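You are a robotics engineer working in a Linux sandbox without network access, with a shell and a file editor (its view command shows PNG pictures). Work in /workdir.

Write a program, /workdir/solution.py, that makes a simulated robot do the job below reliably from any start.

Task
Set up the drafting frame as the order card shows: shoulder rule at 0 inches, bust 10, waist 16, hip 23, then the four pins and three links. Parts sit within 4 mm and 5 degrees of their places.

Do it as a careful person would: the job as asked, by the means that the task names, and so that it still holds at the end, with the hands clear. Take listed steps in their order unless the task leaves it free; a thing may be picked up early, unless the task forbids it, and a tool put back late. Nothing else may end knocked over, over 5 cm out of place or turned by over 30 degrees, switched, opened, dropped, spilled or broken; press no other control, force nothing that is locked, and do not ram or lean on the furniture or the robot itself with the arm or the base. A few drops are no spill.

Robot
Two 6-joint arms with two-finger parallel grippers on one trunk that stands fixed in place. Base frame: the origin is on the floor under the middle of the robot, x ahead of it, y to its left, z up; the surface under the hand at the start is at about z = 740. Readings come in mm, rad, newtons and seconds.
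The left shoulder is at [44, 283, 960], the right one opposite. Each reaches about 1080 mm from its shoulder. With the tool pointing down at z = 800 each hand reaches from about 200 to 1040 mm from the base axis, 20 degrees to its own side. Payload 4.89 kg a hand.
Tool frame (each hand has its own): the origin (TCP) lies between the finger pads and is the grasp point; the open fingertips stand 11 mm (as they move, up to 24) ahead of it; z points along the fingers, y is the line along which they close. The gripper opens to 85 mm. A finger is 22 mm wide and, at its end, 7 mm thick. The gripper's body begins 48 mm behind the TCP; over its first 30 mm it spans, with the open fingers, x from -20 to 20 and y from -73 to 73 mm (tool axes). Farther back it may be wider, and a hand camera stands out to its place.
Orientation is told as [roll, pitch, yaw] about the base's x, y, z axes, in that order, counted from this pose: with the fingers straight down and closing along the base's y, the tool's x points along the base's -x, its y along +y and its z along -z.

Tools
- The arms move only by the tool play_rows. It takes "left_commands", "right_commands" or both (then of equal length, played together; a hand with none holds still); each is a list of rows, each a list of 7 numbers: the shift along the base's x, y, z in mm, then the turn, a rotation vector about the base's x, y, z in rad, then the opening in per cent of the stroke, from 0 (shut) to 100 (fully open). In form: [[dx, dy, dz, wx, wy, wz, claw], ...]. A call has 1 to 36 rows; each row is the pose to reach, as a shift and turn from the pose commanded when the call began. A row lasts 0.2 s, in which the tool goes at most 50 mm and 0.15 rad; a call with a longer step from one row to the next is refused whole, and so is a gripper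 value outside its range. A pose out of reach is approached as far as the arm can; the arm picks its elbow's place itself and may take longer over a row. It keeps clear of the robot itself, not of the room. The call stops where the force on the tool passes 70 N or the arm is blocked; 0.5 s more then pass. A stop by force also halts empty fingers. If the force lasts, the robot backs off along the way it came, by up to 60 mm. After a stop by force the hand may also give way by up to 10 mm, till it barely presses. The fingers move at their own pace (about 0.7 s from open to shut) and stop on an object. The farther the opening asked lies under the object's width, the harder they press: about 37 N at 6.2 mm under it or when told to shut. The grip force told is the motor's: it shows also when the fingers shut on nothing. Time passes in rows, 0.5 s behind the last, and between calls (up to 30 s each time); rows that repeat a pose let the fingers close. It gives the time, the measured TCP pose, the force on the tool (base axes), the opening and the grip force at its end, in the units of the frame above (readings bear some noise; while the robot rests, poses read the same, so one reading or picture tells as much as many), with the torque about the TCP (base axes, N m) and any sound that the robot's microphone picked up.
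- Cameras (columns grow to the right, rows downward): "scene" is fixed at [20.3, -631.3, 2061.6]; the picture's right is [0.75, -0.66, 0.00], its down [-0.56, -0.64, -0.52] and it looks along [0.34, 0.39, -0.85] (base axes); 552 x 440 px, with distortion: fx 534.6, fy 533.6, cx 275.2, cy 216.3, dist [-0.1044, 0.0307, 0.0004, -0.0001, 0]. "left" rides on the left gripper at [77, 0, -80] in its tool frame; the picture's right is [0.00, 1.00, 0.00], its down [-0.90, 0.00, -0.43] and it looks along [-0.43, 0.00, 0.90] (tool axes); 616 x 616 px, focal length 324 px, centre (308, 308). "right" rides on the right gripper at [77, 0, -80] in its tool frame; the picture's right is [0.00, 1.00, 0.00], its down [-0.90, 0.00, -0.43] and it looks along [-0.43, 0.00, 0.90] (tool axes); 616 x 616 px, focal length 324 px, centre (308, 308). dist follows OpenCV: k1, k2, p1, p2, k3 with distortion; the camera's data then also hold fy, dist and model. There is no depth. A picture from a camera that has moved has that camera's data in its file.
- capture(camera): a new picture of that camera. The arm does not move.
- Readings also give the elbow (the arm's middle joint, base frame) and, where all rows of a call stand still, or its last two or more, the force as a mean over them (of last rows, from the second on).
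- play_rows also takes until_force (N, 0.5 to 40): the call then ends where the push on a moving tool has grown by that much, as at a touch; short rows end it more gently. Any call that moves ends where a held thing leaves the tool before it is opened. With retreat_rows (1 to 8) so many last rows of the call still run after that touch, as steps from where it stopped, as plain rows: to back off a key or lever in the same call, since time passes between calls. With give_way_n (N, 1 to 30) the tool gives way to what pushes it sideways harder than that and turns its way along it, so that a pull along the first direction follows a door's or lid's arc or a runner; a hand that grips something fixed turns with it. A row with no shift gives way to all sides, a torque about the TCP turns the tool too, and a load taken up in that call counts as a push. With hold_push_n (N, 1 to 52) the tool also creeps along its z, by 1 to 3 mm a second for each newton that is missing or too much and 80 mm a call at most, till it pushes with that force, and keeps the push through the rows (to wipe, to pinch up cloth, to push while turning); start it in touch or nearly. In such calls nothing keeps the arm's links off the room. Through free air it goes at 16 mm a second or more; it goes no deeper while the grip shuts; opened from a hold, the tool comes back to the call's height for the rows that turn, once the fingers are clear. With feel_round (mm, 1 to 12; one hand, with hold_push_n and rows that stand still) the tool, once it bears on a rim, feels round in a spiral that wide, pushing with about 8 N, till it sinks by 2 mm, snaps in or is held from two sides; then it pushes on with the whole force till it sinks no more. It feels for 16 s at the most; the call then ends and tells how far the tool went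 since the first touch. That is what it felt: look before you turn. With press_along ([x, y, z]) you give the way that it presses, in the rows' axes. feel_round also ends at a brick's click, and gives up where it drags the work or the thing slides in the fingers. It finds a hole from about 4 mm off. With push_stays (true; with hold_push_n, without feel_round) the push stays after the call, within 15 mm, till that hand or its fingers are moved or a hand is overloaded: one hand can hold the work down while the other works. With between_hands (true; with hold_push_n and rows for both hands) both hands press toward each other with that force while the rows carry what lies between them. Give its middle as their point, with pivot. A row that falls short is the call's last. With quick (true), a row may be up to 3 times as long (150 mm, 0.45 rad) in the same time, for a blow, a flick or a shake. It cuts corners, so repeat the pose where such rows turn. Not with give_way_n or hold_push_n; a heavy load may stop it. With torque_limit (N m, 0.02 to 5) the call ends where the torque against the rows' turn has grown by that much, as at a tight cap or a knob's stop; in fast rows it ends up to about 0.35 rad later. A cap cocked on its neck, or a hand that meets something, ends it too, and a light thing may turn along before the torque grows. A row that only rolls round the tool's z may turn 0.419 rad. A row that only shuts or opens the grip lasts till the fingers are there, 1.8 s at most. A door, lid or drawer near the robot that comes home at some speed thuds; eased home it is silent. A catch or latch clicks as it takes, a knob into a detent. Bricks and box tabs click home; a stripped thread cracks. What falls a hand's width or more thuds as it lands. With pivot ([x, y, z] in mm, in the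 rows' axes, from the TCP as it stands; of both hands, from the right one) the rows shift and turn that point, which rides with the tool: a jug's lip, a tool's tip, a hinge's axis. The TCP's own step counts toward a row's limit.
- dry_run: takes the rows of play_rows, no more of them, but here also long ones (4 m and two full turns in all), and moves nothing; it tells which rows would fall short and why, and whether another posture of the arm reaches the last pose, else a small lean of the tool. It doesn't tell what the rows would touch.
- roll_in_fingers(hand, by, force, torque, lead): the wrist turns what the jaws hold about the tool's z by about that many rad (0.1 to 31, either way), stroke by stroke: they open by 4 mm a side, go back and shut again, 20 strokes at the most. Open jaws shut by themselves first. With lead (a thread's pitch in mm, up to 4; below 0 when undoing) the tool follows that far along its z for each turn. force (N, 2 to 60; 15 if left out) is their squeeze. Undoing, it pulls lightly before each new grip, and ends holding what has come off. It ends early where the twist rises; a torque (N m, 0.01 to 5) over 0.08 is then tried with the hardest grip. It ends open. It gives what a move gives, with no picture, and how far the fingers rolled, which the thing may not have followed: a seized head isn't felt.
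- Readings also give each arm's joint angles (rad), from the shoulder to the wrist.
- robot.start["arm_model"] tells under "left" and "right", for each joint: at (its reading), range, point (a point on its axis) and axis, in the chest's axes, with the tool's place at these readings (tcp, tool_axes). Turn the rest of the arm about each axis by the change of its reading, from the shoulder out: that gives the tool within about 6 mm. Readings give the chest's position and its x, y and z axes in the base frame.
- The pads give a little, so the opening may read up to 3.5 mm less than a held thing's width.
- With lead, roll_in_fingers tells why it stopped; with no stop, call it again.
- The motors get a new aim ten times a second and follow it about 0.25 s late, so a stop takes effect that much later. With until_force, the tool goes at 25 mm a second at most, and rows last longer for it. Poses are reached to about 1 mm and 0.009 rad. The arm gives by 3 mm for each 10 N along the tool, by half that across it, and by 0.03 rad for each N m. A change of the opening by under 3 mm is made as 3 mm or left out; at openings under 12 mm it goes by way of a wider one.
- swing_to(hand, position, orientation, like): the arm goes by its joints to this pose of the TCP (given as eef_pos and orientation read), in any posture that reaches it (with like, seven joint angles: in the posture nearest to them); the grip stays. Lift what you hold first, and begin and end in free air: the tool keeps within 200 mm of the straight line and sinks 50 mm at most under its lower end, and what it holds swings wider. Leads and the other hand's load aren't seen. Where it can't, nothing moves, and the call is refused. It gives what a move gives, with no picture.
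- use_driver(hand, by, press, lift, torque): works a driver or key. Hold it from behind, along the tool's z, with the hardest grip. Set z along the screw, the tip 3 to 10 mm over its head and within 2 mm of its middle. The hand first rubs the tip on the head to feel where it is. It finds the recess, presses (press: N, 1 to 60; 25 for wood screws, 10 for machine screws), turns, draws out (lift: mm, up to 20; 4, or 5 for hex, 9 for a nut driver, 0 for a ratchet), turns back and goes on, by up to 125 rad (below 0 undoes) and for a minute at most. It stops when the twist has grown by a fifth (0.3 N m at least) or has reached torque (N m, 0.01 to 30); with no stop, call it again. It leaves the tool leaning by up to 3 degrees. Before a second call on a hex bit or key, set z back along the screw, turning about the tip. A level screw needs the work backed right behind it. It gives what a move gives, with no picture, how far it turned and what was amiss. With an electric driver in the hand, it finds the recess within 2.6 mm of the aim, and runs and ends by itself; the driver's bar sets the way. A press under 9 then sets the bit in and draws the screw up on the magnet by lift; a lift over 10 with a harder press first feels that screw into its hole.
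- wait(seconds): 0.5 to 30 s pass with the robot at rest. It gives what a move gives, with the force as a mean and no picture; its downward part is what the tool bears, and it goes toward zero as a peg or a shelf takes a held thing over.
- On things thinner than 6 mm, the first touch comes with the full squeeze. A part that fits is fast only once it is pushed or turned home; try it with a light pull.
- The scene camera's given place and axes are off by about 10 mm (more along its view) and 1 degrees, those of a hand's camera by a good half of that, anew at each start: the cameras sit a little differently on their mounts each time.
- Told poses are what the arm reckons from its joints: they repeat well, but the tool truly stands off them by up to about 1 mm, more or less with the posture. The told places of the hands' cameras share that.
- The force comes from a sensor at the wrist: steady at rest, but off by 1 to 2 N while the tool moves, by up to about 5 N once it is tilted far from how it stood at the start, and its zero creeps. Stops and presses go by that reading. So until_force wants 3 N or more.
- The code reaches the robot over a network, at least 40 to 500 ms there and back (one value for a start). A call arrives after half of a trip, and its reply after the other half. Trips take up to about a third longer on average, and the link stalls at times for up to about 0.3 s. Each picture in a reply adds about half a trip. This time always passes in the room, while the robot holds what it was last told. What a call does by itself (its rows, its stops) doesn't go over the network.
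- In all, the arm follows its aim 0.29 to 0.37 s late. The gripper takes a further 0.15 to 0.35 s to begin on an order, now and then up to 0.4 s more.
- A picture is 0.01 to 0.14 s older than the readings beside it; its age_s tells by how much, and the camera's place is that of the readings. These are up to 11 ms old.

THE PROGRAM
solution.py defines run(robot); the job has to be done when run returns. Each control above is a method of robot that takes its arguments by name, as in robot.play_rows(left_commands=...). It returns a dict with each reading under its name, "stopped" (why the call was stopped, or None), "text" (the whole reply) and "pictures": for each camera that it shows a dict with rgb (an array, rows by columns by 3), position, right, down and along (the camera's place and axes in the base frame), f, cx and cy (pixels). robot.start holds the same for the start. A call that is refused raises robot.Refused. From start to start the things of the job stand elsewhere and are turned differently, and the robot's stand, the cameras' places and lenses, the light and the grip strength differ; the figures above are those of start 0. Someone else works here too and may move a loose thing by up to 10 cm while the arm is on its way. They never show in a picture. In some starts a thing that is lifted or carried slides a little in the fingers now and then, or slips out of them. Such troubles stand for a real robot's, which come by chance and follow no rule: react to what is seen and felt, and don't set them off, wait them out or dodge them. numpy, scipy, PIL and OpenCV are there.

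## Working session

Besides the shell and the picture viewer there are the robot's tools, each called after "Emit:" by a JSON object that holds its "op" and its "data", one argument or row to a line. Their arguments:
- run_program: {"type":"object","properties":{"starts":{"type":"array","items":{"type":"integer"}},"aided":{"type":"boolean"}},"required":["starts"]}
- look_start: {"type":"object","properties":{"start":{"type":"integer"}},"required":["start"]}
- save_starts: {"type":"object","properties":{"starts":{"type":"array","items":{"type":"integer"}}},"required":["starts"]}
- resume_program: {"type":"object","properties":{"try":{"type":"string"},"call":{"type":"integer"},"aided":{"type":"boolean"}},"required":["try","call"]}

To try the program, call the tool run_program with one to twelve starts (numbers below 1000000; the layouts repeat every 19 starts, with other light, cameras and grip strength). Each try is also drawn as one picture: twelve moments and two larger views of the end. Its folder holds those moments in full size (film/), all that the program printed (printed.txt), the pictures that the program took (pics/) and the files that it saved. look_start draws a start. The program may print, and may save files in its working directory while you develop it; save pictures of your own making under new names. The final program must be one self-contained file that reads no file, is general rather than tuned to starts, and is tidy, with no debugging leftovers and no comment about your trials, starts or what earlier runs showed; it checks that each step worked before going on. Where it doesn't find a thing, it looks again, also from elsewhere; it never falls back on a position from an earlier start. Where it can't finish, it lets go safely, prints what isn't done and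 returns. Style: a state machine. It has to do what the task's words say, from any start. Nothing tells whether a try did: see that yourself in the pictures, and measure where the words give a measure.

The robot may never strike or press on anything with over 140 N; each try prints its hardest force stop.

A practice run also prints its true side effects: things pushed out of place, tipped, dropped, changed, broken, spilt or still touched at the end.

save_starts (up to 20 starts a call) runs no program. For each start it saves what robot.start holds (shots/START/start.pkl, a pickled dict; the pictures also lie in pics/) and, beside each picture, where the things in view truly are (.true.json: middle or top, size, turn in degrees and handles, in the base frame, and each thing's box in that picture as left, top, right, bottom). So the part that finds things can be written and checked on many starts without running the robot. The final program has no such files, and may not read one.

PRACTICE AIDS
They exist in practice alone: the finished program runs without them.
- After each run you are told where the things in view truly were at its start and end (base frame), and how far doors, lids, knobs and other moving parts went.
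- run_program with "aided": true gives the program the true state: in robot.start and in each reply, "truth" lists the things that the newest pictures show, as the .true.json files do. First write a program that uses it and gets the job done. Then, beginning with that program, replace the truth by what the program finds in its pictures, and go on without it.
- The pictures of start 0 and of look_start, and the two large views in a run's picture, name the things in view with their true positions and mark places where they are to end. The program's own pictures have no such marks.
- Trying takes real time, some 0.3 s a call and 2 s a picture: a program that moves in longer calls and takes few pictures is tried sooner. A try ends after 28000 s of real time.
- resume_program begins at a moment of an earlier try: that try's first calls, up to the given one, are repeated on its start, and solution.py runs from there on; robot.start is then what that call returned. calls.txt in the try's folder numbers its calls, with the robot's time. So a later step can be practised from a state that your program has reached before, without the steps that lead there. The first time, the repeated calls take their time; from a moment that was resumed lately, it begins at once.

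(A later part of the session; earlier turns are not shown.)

```bash
cd /workdir && ls && wc -l src/*.py && cat src/a_geometry.py
```

```text
all_truth.txt
base.py
build.py
core.py
dev.py
ln.sh
log.sh
m1.py
m2.py
m3.py
m4.py
m5.py
m6.py
m7.py
m8.py
mis.sh
mont.py
off.py
pics
proto.py
runs
shots
show.py
solution.py
src
start0
sub.py
t1.py
t10.py
t11.py
t12.py
t13.py
t14.py
t15.py
t16.py
t17.py
t18.py
t2.py
t3.py
t4.py
t5.py
t6.py
t7.py
t8.py
t9.py
tmp
  216 src/a_geometry.py
  588 src/b_vision.py
  167 src/c_arm.py
  257 src/d_bench.py
  266 src/e_plan.py
  540 src/f_job.py
 2034 total
"""Set up the drafting frame: four rules on their studs, four pins, three links.

Lengths are in mm and angles in rad.  A pose is a 4 x 4 matrix in the base frame.
The board's own x runs along the rules, away from the robot; its y runs to the left.
"""
import functools
import itertools
from collections import namedtuple
from enum import Enum, auto

import cv2
import numpy as np
from scipy.optimize import least_squares
from scipy.spatial.transform import Rotation

INCH = 25.4
DEGREE = np.pi / 180

# The order card: each rule's inch mark on the board and the hole that takes its pin,
# then the links with the rules that they join and the layer in which they lie.
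RULE_INCHES = {"shoulder": 0, "bust": 10, "waist": 16, "hip": 23}
RULE_HOLES = {"shoulder": 7, "bust": 9, "waist": 7, "hip": 10}
LINK_ORDER = (("long", "shoulder", "bust", 0), ("medium", "waist", "hip", 0),
              ("short", "bust", "waist", 1))

NOMINAL_TABLE = 740.0
BOARD_SIZE = (355.0, 665.0, 14.0)
CLOTH_X, CLOTH_Y = (-95.4, 174.5), (-325.5, 314.6)
SCALE_X, SCALE_Y = (-175.5, -157.4), (-304.8, 304.8)
STUD_X, STUD_HEIGHT = (-146.4, -108.3), 15.0
RULE_SIZE = (327.0, 32.0, 10.0)
RULE_STUD_HOLES = (-153.8, -115.7)
RULE_PIN_HOLES = {n: -103.0 + n * INCH for n in range(5, 11)}
HOLE_RADIUS = 3.2
LINK_WIDTH, LINK_HEIGHT, LINK_OVERHANG = 20.0, 9.0, 14.0
PIN_SHORT, PIN_COLLAR, PIN_LONG, PIN_RADIUS, PIN_SHAFT = 14.5, 5.5, 28.5, 8.0, 6.0
RULE_TRAY_SIZE, LINK_TRAY_SIZE = (350.0, 230.0, 12.0), (310.0, 190.0, 16.0)
CARD_FOOT, CARD_LEAN, CARD_HALF_WIDTH = (195.0, 0.0, -14.0), 25 * DEGREE, 270.0
LINK_TRAY_HOLES = [(x, -68.0) for x in (-120.0, -60.0, 0.0, 60.0)]
PIN_PLACES = {name: RULE_PIN_HOLES[hole] for name, hole in RULE_HOLES.items()}


# ------------------------------------------------------------------ poses

def shift(x=0.0, y=0.0, z=0.0):
    pose = np.eye(4)
    pose[:3, 3] = x, y, z
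    return pose


def twist(step):
    """The pose made of a shift and a rotation vector."""
    pose = shift(*step[:3])
    pose[:3, :3] = cv2.Rodrigues(np.array(step[3:], float))[0]
    return pose


def spin(axis, angle):
    return twist([0, 0, 0] + [angle * (axis == name) for name in "xyz"])


def inverse(pose):
    back = np.eye(4)
    back[:3, :3] = pose[:3, :3].T
    back[:3, 3] = -pose[:3, 3] @ pose[:3, :3]
    return back


def moved(pose, points):
    return np.asarray(points, float) @ pose[:3, :3].T + pose[:3, 3]


def place_of(pose):
    return pose[:3, 3].copy()


def placed_at(pose, point):
    """The same orientation at another place."""
    pose = pose.copy()
    pose[:3, 3] = point
    return pose


def raised(pose, height):
    return shift(z=height) @ pose


def turn_between(first, second):
    return Rotation.from_matrix(second[:3, :3] @ first[:3, :3].T).as_rotvec()


def blend(first, second, share):
    turn = twist([0, 0, 0, *(share * turn_between(first, second))])
    return placed_at(turn @ first, (1 - share) * place_of(first) + share * place_of(second))


def heading(pose):
    return np.arctan2(pose[1, 0], pose[0, 0])


def levelled(pose):
    return shift(*place_of(pose)) @ spin("z", heading(pose))


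def wrapped(angle):
    return (angle + np.pi) % (2 * np.pi) - np.pi


def unit(vectors):
    return vectors / np.maximum(np.linalg.norm(vectors, axis=-1, keepdims=True), 1e-9)


def distance(first, second):
    return float(np.linalg.norm(place_of(first) - place_of(second)))


def ramp(value, zero, one):
    return np.clip((value - zero) / (one - zero), 0, 1)


def station_y(inches):
    return (11.5 - inches) * INCH


Box = namedtuple("Box", "pose half")


def depth_outside(boxes, points, wider=0.0):
    """How far each point lies outside the nearest box (below 0 inside one)."""
    least = np.full(len(points), 1e3)
    for box in boxes:
        local = (points - box.pose[:3, 3]) @ box.pose[:3, :3]
        grown = box.half + wider * (np.abs(box.pose[2, :3]) < 0.7)
        least = np.minimum(least, (np.abs(local) - grown).max(axis=1))
    return least


def hidden_by(boxes, eye, points):
    """Which points cannot be seen from the eye because a box is in between."""
    ends = points - 1.5 * unit(points - eye)
    hidden = np.zeros(len(points), bool)
    for box in boxes:
        back = inverse(box.pose)
        start = moved(back, eye)
        way = moved(back, ends) - start
        way[np.abs(way) < 1e-9] = 1e-9
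        low, high = (-box.half - start) / way, (box.half - start) / way
        enter, leave = np.minimum(low, high).max(axis=1), np.maximum(low, high).min(axis=1)
        hidden |= (enter < leave) & (enter < 1) & (leave > 0)
    return hidden


# ------------------------------------------------------------------ the hand

DOWN = np.diag([-1.0, 1.0, -1.0, 1.0])
CAMERA_MOUNT = shift(76.8, 0, -80.5) @ spin("y", -25.5 * DEGREE) @ spin("z", np.pi / 2)
FULL_GAP = 85.0
PAD_HALF = 11.0


def pointing_down(yaw=0.0, lean=0.0):
    """A tool orientation; with a lean above 0 the fingers point away from the camera."""
    return spin("z", yaw) @ spin("y", -lean) @ DOWN


def fingertip(gap):
    """How far the fingertips stand ahead of the TCP."""
    return float(np.interp(gap, (0, 16, 32, 51, 68, 85), (23.7, 24.0, 23.3, 21.0, 17.0, 10.8)))


def frustum(front, back):
    """The corners of a solid between two rectangles, each (x from, x to, y from, y to, z)."""
    return np.array([[[(x, y, face[4]) for y in face[2:4]] for x in face[:2]]
                     for face in (front, back)], float)


def hand_solids(gap):
    """The hand as convex solids in the tool frame, each with the room that it should keep."""
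    tip, pad = fingertip(gap), gap / 2
    elbow_y, elbow_z = np.interp(gap, (0, 32, 85), (61, 67, 68)), np.interp(gap, (0, 32, 85), (-62, -72, -90))
    finger = [
        (frustum((-11, 11, pad, pad + 7, tip), (-11, 11, pad, pad + 7, tip - 38)), 0.8),
        (frustum((-11, 11, pad + 7, pad + 12, tip - 6), (-11, 11, pad + 7, pad + 14, tip - 40)), 1.0),
        (frustum((-15, 15, pad + 1, pad + 20, tip - 36), (-16, 16, pad + 1, pad + 33, tip - 46)), 3.0),
        (frustum((-19, 19, pad + 1, pad + 33, tip - 46), (-19, 19, 5, elbow_y, elbow_z)), 4.0),
    ]
    body = [
        (frustum((-19, 19, -22, 22, -46), (-19, 19, -42, 42, -85)), 4.0),
        (frustum((-38, 38, -16, 16, -100), (-42, 42, -18, 18, -290)), 5.0),
        (frustum((-16, 16, -38, 38, -100), (-18, 18, -42, 42, -290)), 5.0),
        (frustum((-55, -30, -20, 20, -80), (-55, -30, -20, 20, -120)), 5.0),
        (frustum((62, 92, -18, 18, -82), (62, 100, -18, 18, -114)), 6.0),
    ]
    return finger + [(corners * (1, -1, 1), room) for corners, room in finger] + body


def surface_points(corners, spacing):
    """Points all over the faces of an eight-cornered solid."""
    points, on_face = corners, np.zeros((1, 1, 1), bool)
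    for axis in range(3):
        first, last = np.take(points, [0], axis), np.take(points, [1], axis)
        count = int(np.linalg.norm(last - first, axis=-1).max() / spacing) + 2
        share = np.linspace(0, 1, count).reshape([-1 if k == axis else 1 for k in range(4)])
        points = first + share * (last - first)
        on_face = on_face | (share[..., 0] % 1 == 0)
    return points[on_face]


@functools.lru_cache(maxsize=None)
def hand_points(gap):
    """Points on the hand in the tool frame, and the room that each should keep."""
    groups = [(surface_points(corners, 6.0 if room < 2 else 13.0), room)
              for corners, room in hand_solids(gap)]
    return (np.vstack([points for points, _ in groups]),
            np.concatenate([np.full(len(points), room) for points, room in groups]))
```

```bash
cd /workdir && cat src/b_vision.py
```

```text
# ------------------------------------------------------------------ colours

def chroma(rgb):
    """Red and blue against green, as log ratios, which light and shade leave alone."""
    logs = np.log(np.asarray(rgb, np.float32) + 6)
    return logs[..., 0] - logs[..., 1], logs[..., 2] - logs[..., 1]


def unglared(rgb):
    """Colours without most of the white that glare adds to a glossy part."""
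    white = rgb.min(axis=-1, keepdims=True)
    return rgb - np.clip(white - 45, 0, 0.6 * white)


def is_cloth(rgb):
    red, blue = chroma(rgb)
    return ramp(red, 0.25, 0.4) * ramp(blue, -0.05, 0.05) * ramp(red - blue, 0.05, 0.2)


def is_wood(rgb):
    red, blue = chroma(rgb)
    return ramp(red - blue, 0.2, 0.35) * ramp(blue, -0.08, -0.18) * ramp(blue, -1.1, -0.85)


def is_green(rgb):
    red, blue = chroma(unglared(rgb))
    return ramp(red, -0.25, -0.45) * ramp(blue, -0.1, -0.25)


def is_blue(rgb):
    red, blue = chroma(unglared(rgb))
    return ramp(red, -0.2, -0.35) * ramp(blue, 0.1, 0.25)


def is_yellow(rgb):
    red, blue = chroma(unglared(rgb))
    return ramp(blue, -0.55, -0.85) * ramp(red, -0.15, -0.02) * ramp(red + 0.35 * blue, 0.04, -0.06)


def is_brass(rgb):
    red, blue = chroma(rgb)
    return np.maximum(ramp(blue, -0.65, -0.95) * ramp(red, -0.15, 0.0) * ramp(red, 0.75, 0.6), is_yellow(rgb))


def is_glare(rgb):
    """Bright, and white or pale yellow."""
    red, blue = chroma(rgb)
    return ramp(rgb[..., 1], 170, 200) * ramp(red, 0.16, 0.11) * ramp(red - blue, -0.02, 0.0)


def is_grey(rgb):
    red, blue = chroma(rgb)
    return ramp(np.abs(red) + np.abs(blue), 0.4, 0.25)


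def is_white(image):
    """Grey and brighter than the rest of the picture's grey."""
    grey, light = is_grey(image), image.min(axis=-1)
    usual = np.median(light[(grey > 0.5) & (light >= np.median(light))], overwrite_input=True)
    return grey * ramp(light / np.nan_to_num(usual, nan=255.0), 0.5, 1.5)


def is_dark(image):
    """Grey and much darker than the picture as a whole."""
    red = image[..., 0]
    return is_grey(image) * ramp(red / max(np.percentile(red, 70), 1.0), 0.72, 0.52)


def is_tray(image):
    """Anything that is not the bare table."""
    return np.maximum(1 - is_grey(image), is_dark(image))


# An edge test takes the colours just inside and just outside an edge and tells how well they fit.

def brighter_inside(inner, outer):
    return ramp((inner.min(axis=-1) + 10) / (outer.min(axis=-1) + 10), 1.02, 1.15)


def darker_inside(inner, outer):
    return ramp((outer.max(axis=-1) + 10) / (inner.max(axis=-1) + 10), 1.05, 1.25)


def link_edge(inner, outer):
    return darker_inside(inner, outer) * (0.3 + 0.7 * is_grey(inner))


def slot_edge(inner, outer):
    return is_grey(outer)


def any_edge(inner, outer):
    return np.ones(inner.shape[:-1])


def cloth_edge(inner, outer):
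    return is_wood(outer) * (1 - 0.9 * is_wood(inner))


def pin_edge(inner, outer):
    """Brass looks yellow, but nearly black in the hand's shade and white where it glares."""
    shade = ramp((outer.max(axis=-1) + 10) / (inner.max(axis=-1) + 10), 1.3, 2.2) * (inner[..., 0] > inner[..., 2])
    yellower = ramp(chroma(outer)[1] - chroma(inner)[1], 0.2, 0.5) * (inner[..., 0] > inner[..., 1])
    glare = is_glare(inner) * (1 - is_glare(outer))
    return np.maximum(is_brass(inner), 0.6 * np.max([shade, yellower, glare], axis=0)) * (1 - 0.7 * is_brass(outer))


def tray_edge(inner, outer):
    return is_grey(outer) * (1 - is_grey(inner))


def rule_edge(colour, inner, outer):
    """Where glare has washed the colour out, brightness still counts for a little."""
    washed = ramp(inner.min(axis=-1), 150, 190) * brighter_inside(inner, outer)
    return np.maximum(colour(inner), 0.3 * washed) * (1 - 0.8 * colour(outer))


# ------------------------------------------------------------------ pictures

class View:
    """A picture with its camera's pose and a mask of the hand that carries the camera."""

    def __init__(self, picture, gap=None):
        self.image = cv2.GaussianBlur(picture["rgb"].astype(np.float32), (0, 0), 0.7)
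        axes = np.column_stack([picture["right"], picture["down"], picture["along"]])
        self.told = shift(*picture["position"])
        self.told[:3, :3] = Rotation.from_matrix(axes).as_matrix()
        self.focal = picture["f"]
        self.centre = np.array([picture["cx"], picture["cy"]]) - 0.5
        self.gap = gap
        self.remount(np.eye(4), margin=40)

    def remount(self, correction, margin=4):
        """Correct the told camera pose, and mask the hand with a margin in pixels."""
        self.pose = self.told @ correction
        self.eye = place_of(self.pose)
        self.tool = self.told @ inverse(CAMERA_MOUNT)
        hand = np.zeros(self.image.shape[:2], np.uint8)
        for corners, _ in hand_solids(self.gap) if self.gap is not None else ():
            pixels, depth = self.project(moved(self.tool, corners.reshape(-1, 3)))
            if depth.min() > 8:
                cv2.fillConvexPoly(hand, cv2.convexHull(pixels.round().astype(np.int32)), 1)
        self.open = 1 - cv2.dilate(hand, np.ones((2 * margin + 1,) * 2, np.uint8))
        self.open[:3] = self.open[-3:] = self.open[:, :3] = self.open[:, -3:] = 0

    def project(self, points):
        """The pixels of points, and their depths."""
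        local = (points - self.eye) @ self.pose[:3, :3]
        depth = local[..., 2]
        pixels = local[..., :2] / np.maximum(depth, 1.0)[..., None] * self.focal + self.centre
        return np.clip(pixels, -2e4, 2e4), depth

    def on_level(self, pixels, height, pose=None):
        """Where the rays through pixels meet a level plane."""
        pose = self.pose if pose is None else pose
        flat = (np.asarray(pixels, float) - self.centre) / self.focal
        rays = np.concatenate([flat, np.ones_like(flat[..., :1])], axis=-1) @ pose[:3, :3].T
        return pose[:3, 3] + rays * ((height - pose[2, 3]) / rays[..., 2])[..., None]

    def sees(self, points):
        pixels, depth = self.project(points)
        return (depth > 10) & (sampled(self.open, pixels[None], cv2.INTER_NEAREST)[0] > 0)


def sampled(image, pixels, how=cv2.INTER_LINEAR):
    return cv2.remap(image, pixels.astype(np.float32), None, how)


def along_sight(view, pose, rise):
    """A pose that is so much higher and looks the same in a view."""
    sight = view.eye - place_of(pose)
    return shift(*(sight * rise / sight[2])) @ pose


class Chart:
    """A level rectangle of the table, on which pictures are laid flat; rows run along x."""

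    def __init__(self, centre, half, step):
        self.step = step
        self.corner = np.asarray(centre, float) - (half[0], half[1], 0)
        rows, columns = np.meshgrid(np.arange(int(2 * half[0] / step)),
                                    np.arange(int(2 * half[1] / step)), indexing="ij")
        self.points = self.point(rows, columns)

    def point(self, row, column):
        return self.corner + self.step * np.stack([row, column, 0 * row], axis=-1)

    def lay(self, view, image):
        pixels, depth = view.project(self.points)
        seen = (sampled(view.open, pixels, cv2.INTER_NEAREST) > 0) & (depth > 10)
        return sampled(image, pixels), seen

    def merge(self, views, colour):
        """The mean of a colour test over the views, and where any of them looked."""
        total = count = 0.0
        for view in views:
            value, seen = self.lay(view, colour(view.image).astype(np.float32))
            total, count = total + value * seen, count + seen
        return (total / np.maximum(count, 1)).astype(np.float32), (count > 0).astype(np.float32)


def find_rectangles(chart, value, seen, size, angles, count=1, band=9.0, coverage=0.8):
    """Places where a rectangle of this size stands out in a chart: (score, pose), best first."""
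    length, width, rim = (max(1, int(round(mm / chart.step))) for mm in (size[0], size[1], band))
    layers = np.dstack([value * seen, seen])
    side = int(np.hypot(*value.shape)) + 1
    middle = (np.array(value.shape[::-1]) - 1) / 2
    found = []
    for angle in angles:
        cos, sin = np.cos(angle), np.sin(angle)
        to_chart = np.array([[cos, sin, 0.0], [-sin, cos, 0.0]])
        to_chart[:, 2] = middle - to_chart[:, :2] @ (side / 2, side / 2)
        turned = cv2.warpAffine(layers, to_chart, (side, side),
                                flags=cv2.INTER_LINEAR | cv2.WARP_INVERSE_MAP)

        def mean_over(rows, columns):
            sums = cv2.blur(turned, (columns, rows), borderType=cv2.BORDER_CONSTANT)
            return sums[..., 0] / np.maximum(sums[..., 1], 0.1), sums[..., 1]

        inside, covered = mean_over(length - 1, width - 1)
        flank, cap = mean_over(length, rim)[0], mean_over(rim, width)[0]
        flanks = [np.roll(flank, way * ((width + rim) // 2 + 1), axis=1) for way in (-1, 1)]
        caps = [np.roll(cap, way * ((length + rim) // 2 + 1), axis=0) for way in (-1, 1)]
        score = (inside - 0.25 * (sum(flanks) + sum(caps))) * ramp(covered, 0.1, coverage)
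        for _ in range(count):
            _, best, _, (column, row) = cv2.minMaxLoc(score)
            x, y = to_chart @ (column, row, 1)
            found.append((best, shift(*chart.point(y, x)) @ spin("z", angle)))
            score[max(row - length // 2, 0):row + length // 2,
                  max(column - width // 2, 0):column + width // 2 + 1] = 0
    kept = []
    for score, pose in sorted(found, key=lambda item: -item[0]):
        offsets = [np.abs(place_of(inverse(other) @ pose)[:2]) for _, other in kept]
        if len(kept) < count and all((offset > (size[0] / 2, 0.75 * size[1])).any() for offset in offsets):
            kept.append((score, pose))
    return kept


# ------------------------------------------------------------------ camera calibration

def cloth_matches(views, chart, half, search):
    """Pixel pairs (view, pixel, other view, pixel) that show the same spot of the cloth."""
    maps = []
    for view in views:
        image, seen = chart.lay(view, cv2.GaussianBlur(view.image, (0, 0), 0.8 * chart.step))
        cloth = cv2.morphologyEx((is_cloth(image) > 0.5).astype(np.uint8), cv2.MORPH_CLOSE,
                                 np.ones((int(32 / chart.step) | 1,) * 2, np.uint8))
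        usable = cv2.erode(cloth * seen, np.ones((2 * half + 1,) * 2, np.uint8), borderValue=0)
        light = np.log(image[..., 1] + 10)
        light -= cv2.GaussianBlur(light, (0, 0), 6 / chart.step)
        maps.append((cv2.GaussianBlur(light, (0, 0), 0.8 / chart.step), usable))
    wide = half + search
    spots = itertools.product(*(range(wide, n - wide, int(26 / chart.step)) for n in chart.points.shape[:2]))
    pairs = []
    for (row, column), (a, b) in itertools.product(spots, itertools.combinations(range(len(views)), 2)):
        if not (maps[a][1][row, column] and maps[b][1][row, column]):
            continue
        patch = maps[a][0][row - half:row + half + 1, column - half:column + half + 1]
        window = maps[b][0][row - wide:row + wide + 1, column - wide:column + wide + 1]
        match = cv2.matchTemplate(window, patch, cv2.TM_CCOEFF_NORMED)
        _, best, _, (j, i) = cv2.minMaxLoc(match)
        if best < 0.6 or not (0 < i < 2 * search and 0 < j < 2 * search):
            continue
        top = match[i - 1:i + 2, j - 1:j + 2].astype(float)
        slope = np.array([top[2, 1] - top[0, 1], top[1, 2] - top[1, 0]]) / 2
        mixed = (top[2, 2] + top[0, 0] - top[0, 2] - top[2, 0]) / 4
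        curve = [[top[2, 1] + top[0, 1] - 2 * best, mixed], [mixed, top[1, 2] + top[1, 0] - 2 * best]]
        fine = np.clip(-np.linalg.lstsq(curve, slope, rcond=None)[0], -1, 1)
        other = chart.point(row + i - search + fine[0], column + j - search + fine[1])
        pairs.append((a, *views[a].project(chart.points[row, column])[0], b, *views[b].project(other)[0]))
    return np.array(pairs).reshape(-1, 6)


def calibrate(views, spot):
    """How a hand's camera really sits, from views of the cloth around a spot.

    Returns the correction of its told pose, the cloth's height and the error left in mm.
    """
    unknowns = np.array([0, 0, 0, 0, 0, 0, spot[2]], float)

    def mismatch(values, pairs):
        ends = np.zeros((2, len(pairs), 3))
        for number, view in enumerate(views):
            pose = view.told @ twist(values[:6])
            for end in (0, 1):
                own = pairs[:, 3 * end] == number
                ends[end, own] = view.on_level(pairs[own, 3 * end + 1:3 * end + 3], values[6], pose)
        return (ends[0] - ends[1])[:, :2].ravel()

    for step, half, search in ((1.5, 16, 22), (0.7, 20, 6), (0.5, 24, 3)):
        pairs = cloth_matches(views, Chart((*spot[:2], unknowns[6]), (200, 220), step), half, search)
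        if len(pairs) < 40:
            return np.eye(4), spot[2], np.inf
        for scale in (6 * step, 2 * step, 0.5 * step):
            unknowns = least_squares(mismatch, unknowns, loss="cauchy", f_scale=scale, args=(pairs,),
                                     x_scale=[1, 1, 1, 0.005, 0.005, 0.005, 1]).x
        for view in views:
            view.remount(twist(unknowns[:6]))
    error = np.median(np.hypot(*mismatch(unknowns, pairs).reshape(-1, 2).T))
    return twist(unknowns[:6]), unknowns[6], error


# ------------------------------------------------------------------ shapes and their outlines

Edge = namedtuple("Edge", "name points tangents outward test")
ENDS = ("near end", "far end")


def flat_edge(name, points, outward, height, test):
    """An edge in a plane of constant z, from its points and outward directions in that plane."""
    points, outward = np.asarray(points, float), np.asarray(outward, float)
    outward = np.column_stack([np.broadcast_to(outward, points.shape), np.zeros(len(points))])
    return Edge(name, np.column_stack([points, np.full(len(points), height)]),
                np.cross([0, 0, 1], outward), outward, test)


def line_edge(name, start, end, outward, height, test, spacing=3.0):
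    count = max(int(np.hypot(end[0] - start[0], end[1] - start[1]) / spacing), 2)
    return flat_edge(name, np.linspace(start, end, count), outward, height, test)


def hole_edge(name, x, y, height, test, stretch=0.0):
    angles = (np.arange(14) + 0.25) * 2 * np.pi / 14
    outward = np.column_stack([np.cos(angles), np.sin(angles)])
    points = (x, y) + HOLE_RADIUS * outward + np.sign(outward) * (stretch, 0)
    return flat_edge(name, points, outward, height, test)


class Slab:
    """A flat part, its origin in its middle, with marks such as holes on its top."""

    enough = 0.5

    def __init__(self, size, colour, test, marks, corner=3.5, use_foot=True):
        self.half = np.array(size) / 2
        self.colour, self.marks, self.use_foot = colour, marks, use_foot
        x, y, z = self.half
        self.rims = []
        for way in (-1, 1):
            self.rims += [
                line_edge("side", (corner - x, way * y), (x - corner, way * y), (0, way), z, test),
                line_edge(ENDS[way > 0], (way * x, corner - y), (way * x, y - corner), (way, 0), z, test, y / 9)]

    def edges(self, view, pose):
        """The edges that the view shows: the foot of a rim where its wall faces the camera."""
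        eye = moved(inverse(pose), view.eye)
        shown = list(self.marks)
        for rim in self.rims:
            facing = unit(eye - rim.points[0]) @ rim.outward[0]
            if facing < 0.02:
                shown.append(rim)
            elif self.use_foot:
                shown.append(rim._replace(points=rim.points * (1, 1, -1)))
        return shown

    def evidence(self, found):
        """How well a fit is borne out: by the sides, and by the ends and holes in view."""
        shares = [found.support(name) for name in ("side", "hole", *ENDS) if found.shows(name)]
        return (min(shares) + np.mean(shares)) / 2 if len(shares) > 1 else 0.0

    def boxes(self, pose):
        return [Box(pose, self.half)]


class BoardShape:
    """The drafting board, its origin in the middle of its top: the scale strip and the cloth."""

    def __init__(self, ticks):
        (near, far), (right, left) = SCALE_X, SCALE_Y
        self.marks = [line_edge("scale", (far, right + 2), (far, left - 2), (1, 0), 0, brighter_inside),
                      line_edge("cloth", (CLOTH_X[0], CLOTH_Y[0]), (CLOTH_X[0], CLOTH_Y[1]), (-1, 0), 0, cloth_edge)]
        for way, scale_y, cloth_y in zip((-1, 1), SCALE_Y, CLOTH_Y):
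            self.marks += [
                line_edge("end", (near + 2, scale_y), (far - 2, scale_y), (0, way), 0, brighter_inside, 1.0),
                line_edge("cloth", (CLOTH_X[0], cloth_y), (CLOTH_X[1] - 15, cloth_y), (0, way), 0, cloth_edge)]
            if ticks:
                points = [(far - back, station_y(inch) + 0.7 * way)
                          for inch in range(24) for back in (0.9, 1.5, 2.1, 2.7)]
                self.marks.append(flat_edge("ticks", points, (0, way), 0, darker_inside))

    def edges(self, view, pose):
        return self.marks

    def boxes(self, pose):
        """The board itself and its rows of studs."""
        studs = np.array([(STUD_X[1] - STUD_X[0]) / 2 + 3, station_y(0) + 3, STUD_HEIGHT / 2])
        return [Box(raised(pose, -BOARD_SIZE[2] / 2), np.array(BOARD_SIZE) / 2),
                Box(pose @ shift(np.mean(STUD_X), 0, STUD_HEIGHT / 2), studs)]


class PinShape:
    """A pin, its origin in the middle of its collar and its z along its long end."""

    enough = 0.42

    def __init__(self):
        angles = np.arange(36) * np.pi / 18
        self.around = np.column_stack([np.cos(angles), np.sin(angles)])
        profiles = (((-PIN_SHORT, 1.5), (2 - PIN_SHORT, 3), (-PIN_COLLAR, 3)),
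                    ((-PIN_COLLAR, PIN_RADIUS), (PIN_COLLAR, PIN_RADIUS)),
                    ((PIN_COLLAR, 3), (PIN_LONG - 4.5, 3), (PIN_LONG, 1)))
        self.solids = [np.array([(*(radius * way), z) for z, radius in profile for way in self.around])
                       for profile in profiles]

    def hulls(self, view, pose):
        """For each of its three pieces, the corners of the outline: (points, pixels)."""
        hulls = []
        for points in self.solids:
            pixels = view.project(moved(pose, points))[0].astype(np.float32)
            order = cv2.convexHull(pixels, returnPoints=False).ravel()
            hulls.append((points[order], pixels[order]))
        return hulls

    def edges(self, view, pose):
        """Its outline, and within that the collar's rim and the shaft on the camera's side."""
        if view.project(place_of(pose))[1] < PIN_LONG + 10:
            return []
        hulls = self.hulls(view, pose)
        eye = moved(inverse(pose), view.eye)
        front = 2 if eye[2] > 0 else 0

        def beside(points, pieces):
            return np.array([all(cv2.pointPolygonTest(hulls[n][1], (float(u), float(v)), True) < -1.5 for n in pieces)
                             for u, v in view.project(moved(pose, points))[0]], bool)

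        shown = []
        for piece, (corners, pixels) in enumerate(hulls):
            spans = np.roll(corners, -1, axis=0) - corners
            lengths = np.linalg.norm(np.roll(pixels, -1, axis=0) - pixels, axis=1)
            along = np.interp(np.arange(0.5, lengths.sum(), 2.0), np.r_[0, lengths.cumsum()],
                              np.arange(len(corners) + 1))
            index = np.minimum(along.astype(int), len(corners) - 1)
            points = corners[index] + spans[index] * (along - index)[:, None]
            outward = unit(np.cross(spans[index], points - eye))
            outward *= np.sign(np.sum(outward * (points - corners.mean(axis=0)), axis=1))[:, None]
            free = beside(points, {0, 1, 2} - {piece})
            tip = (piece != 1) & (np.hypot(points[:, 0], points[:, 1]) < 2.8)
            for name, chosen, test in (("collar" if piece == 1 else "shaft", free & ~tip, pin_edge),
                                       ("tip", free & tip, pin_edge),
                                       ("inner", ~free & (piece == front), any_edge)):
                shown.append(Edge(name, points[chosen], unit(spans[index])[chosen], outward[chosen], test))
        rim = flat_edge("inner", PIN_RADIUS * self.around, self.around, np.sign(eye[2]) * PIN_COLLAR, any_edge)
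        chosen = (np.sum(unit(eye - rim.points) * rim.outward, axis=1) > 0.25) & beside(rim.points, [front])
        return shown + [Edge("inner", rim.points[chosen], rim.tangents[chosen], rim.outward[chosen], any_edge)]

    def evidence(self, found):
        shares = [found.support(name) for name in ("collar", "shaft", "tip", "inner") if found.seen(name) > 3]
        return np.mean(shares) if len(shares) > 1 else 0.0

    def boxes(self, pose):
        return [Box(pose, np.array([PIN_RADIUS, PIN_RADIUS, PIN_COLLAR])),
                Box(pose @ shift(z=(PIN_LONG - PIN_SHORT) / 2), np.array([3, 3, (PIN_LONG + PIN_SHORT) / 2]))]


def rule_shape(colour):
    holes = [hole_edge("hole", x, 0, RULE_SIZE[2] / 2, darker_inside)
             for x in (*RULE_STUD_HOLES, *RULE_PIN_HOLES.values())]
    test = brighter_inside if colour is is_white else functools.partial(rule_edge, colour)
    return Slab(RULE_SIZE, colour, test, holes, use_foot=False)


def link_shape(span):
    slots = [hole_edge(end, way * span / 2, 0, LINK_HEIGHT / 2, slot_edge, stretch=3.0)
             for way, end in zip((-1, 1), ENDS)]
    return Slab((span + 2 * LINK_OVERHANG, LINK_WIDTH, LINK_HEIGHT), is_dark, link_edge, slots, corner=5.0)


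def tray_shape(size, holes=()):
    marks = [hole_edge("hole", x, y, size[2] / 2, darker_inside) for x, y in holes]
    return Slab(size, is_tray, tray_edge, marks)


RULE_COLOURS = {"shoulder": is_white, "bust": is_yellow, "waist": is_green, "hip": is_blue}
PIN = PinShape()
ROUGH_BOARD, BOARD = BoardShape(ticks=False), BoardShape(ticks=True)
RULE_TRAY, LINK_TRAY = tray_shape(RULE_TRAY_SIZE), tray_shape(LINK_TRAY_SIZE, LINK_TRAY_HOLES)


# ------------------------------------------------------------------ fitting shapes to pictures

Traces = namedtuple("Traces", "names points normals targets found scale")


def trace_edges(shape, pose, view, reach, blockers):
    """Look across each visible edge point, up to reach mm, for the edge in the picture."""
    edges = [edge for edge in shape.edges(view, pose) if len(edge.points)]
    if not edges:
        return None
    owner = np.concatenate([np.full(len(edge.points), n) for n, edge in enumerate(edges)])
    points = moved(pose, np.vstack([edge.points for edge in edges]))
    visible = view.sees(points) & ~hidden_by(blockers, view.eye, points)
    if visible.sum() < 4:
        return None
    owner, points = owner[visible], points[visible]
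    pixels, depth = view.project(points)
    along, out = (view.project(points + 0.2 * np.vstack(ways)[visible] @ pose[:3, :3].T)[0] - pixels
                  for ways in ([edge.tangents for edge in edges], [edge.outward for edge in edges]))
    normals = unit(along[:, ::-1] * (1, -1))
    normals *= np.where(np.sum(normals * out, axis=1) < 0, -1, 1)[:, None]
    scale = view.focal / depth
    limit = np.clip(reach * scale, 2.0, 45.0)[:, None]
    steps = np.arange(-2 * int(limit.max()) - 7, 2 * int(limit.max()) + 8) / 2
    colours = sampled(view.image, pixels[:, None] + steps[None, :, None] * normals[:, None])
    change = np.linalg.norm(colours[:, 6:-2] - colours[:, 2:-6], axis=-1)
    inner, outer, steps = colours[:, :-8], colours[:, 8:], steps[4:-4]
    fitting = np.zeros(change.shape)
    for number in np.unique(owner):
        fitting[owner == number] = edges[number].test(inner[owner == number], outer[owner == number])
    contrast = change / (np.linalg.norm(inner + outer, axis=-1) / 2 + 40)
    peak = np.zeros(change.shape, bool)
    peak[:, 1:-1] = (change[:, 1:-1] >= change[:, :-2]) & (change[:, 1:-1] > change[:, 2:])
    usable = peak & (contrast > 0.05) & (fitting > 0.1) & (np.abs(steps) <= limit)
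    merit = usable * np.sqrt(contrast) * fitting * np.exp(-0.7 * (steps / limit) ** 2)
    best, each = np.clip(merit.argmax(axis=1), 1, len(steps) - 2), np.arange(len(points))
    before, top, after = (change[each, best + k] for k in (-1, 0, 1))
    offset = steps[best] + np.clip(0.25 * (before - after) / np.minimum(before - 2 * top + after, -1e-6), -1, 1)
    names = np.array([edge.name for edge in edges])[owner]
    return Traces(names, moved(inverse(pose), points), normals, pixels + offset[:, None] * normals,
                  merit.max(axis=1) > 0, scale)


def edge_errors(traces, pose, view):
    pixels, depth = view.project(moved(pose, traces.points))
    return np.sum(traces.normals * (pixels - traces.targets), axis=1), pixels, depth


class Fit:
    """A fitted pose, with the edge points in each view that bear it out."""

    def __init__(self, pose, names, hits, view_numbers):
        self.pose, self.names, self.hits, self.view_numbers = pose, names, hits, view_numbers

    def pick(self, name, view):
        return (((self.names == name) if name else True)
                & ((self.view_numbers == view) if view is not None else np.ones(len(self.hits), bool)))

    def seen(self, name=None, view=None):
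        return int(self.pick(name, view).sum())

    def shows(self, name):
        return self.seen(name) > 11

    def support(self, name=None, view=None):
        return float(self.hits[self.pick(name, view)].sum() / max(self.seen(name, view), 1))

    def merit(self):
        return int(self.hits.sum() - (~self.hits).sum())


def fit(shape, views, guess, spread, reach, blockers=(), pivot=None, start=None):
    """Fit a shape's edges to the views.

    spread: how far off the guess may be, along and about the axes of the pivot frame.
    reach: how far off the edges may lie at first.  start: a pose to begin from, if not the guess.
    """
    pivot = guess if pivot is None else pivot
    within = inverse(pivot) @ guess
    away = np.eye(4) if start is None else inverse(pivot) @ start @ inverse(within)
    step = np.r_[place_of(away), turn_between(np.eye(4), away)]
    stiffness = 1 / np.square(spread)
    pose = pivot @ twist(step) @ within
    reaches = [reach * 0.55 ** k for k in range(8) if reach * 0.55 ** k > 1.0] + [1.0, 1.0]
    for reach in reaches:
        traced = [(number, view, traces) for number, view in enumerate(views)
                  for traces in [trace_edges(shape, pose, view, reach, blockers)] if traces]
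        for share in (1.5, 0.9, 0.6):
            normal, gradient = np.diag(stiffness), stiffness * step
            for _, view, traces in traced:
                error, pixels, depth = edge_errors(traces, pose, view)
                cut = share * np.maximum(reach * traces.scale, 2.5)
                weight = traces.found * np.clip(1 - (error / cut) ** 2, 0, 1) ** 2
                inward = -np.sum(traces.normals * (pixels - view.centre), axis=1)
                pull = np.column_stack([view.focal * traces.normals, inward]) / depth[:, None]
                pull = pull @ view.pose[:3, :3].T @ pivot[:3, :3]
                lever = moved(inverse(pivot) @ pose, traces.points) - step[:3]
                rows = np.hstack([pull, np.cross(lever, pull)])
                normal = normal + rows.T @ (rows * weight[:, None])
                gradient = gradient + rows.T @ (weight * error)
            step = step - np.linalg.solve(normal, gradient)
            pose = pivot @ twist(step) @ within
    names, hits, numbers = [np.array([], str)], [np.array([], bool)], [np.array([], int)]
    for number, view, traces in traced:
        names.append(traces.names)
        hits.append(traces.found & (np.abs(edge_errors(traces, pose, view)[0]) < np.maximum(0.6 * traces.scale, 1.1)))
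        numbers.append(np.full(len(traces.names), number))
    return Fit(pose, np.concatenate(names), np.concatenate(hits), np.concatenate(numbers))
```

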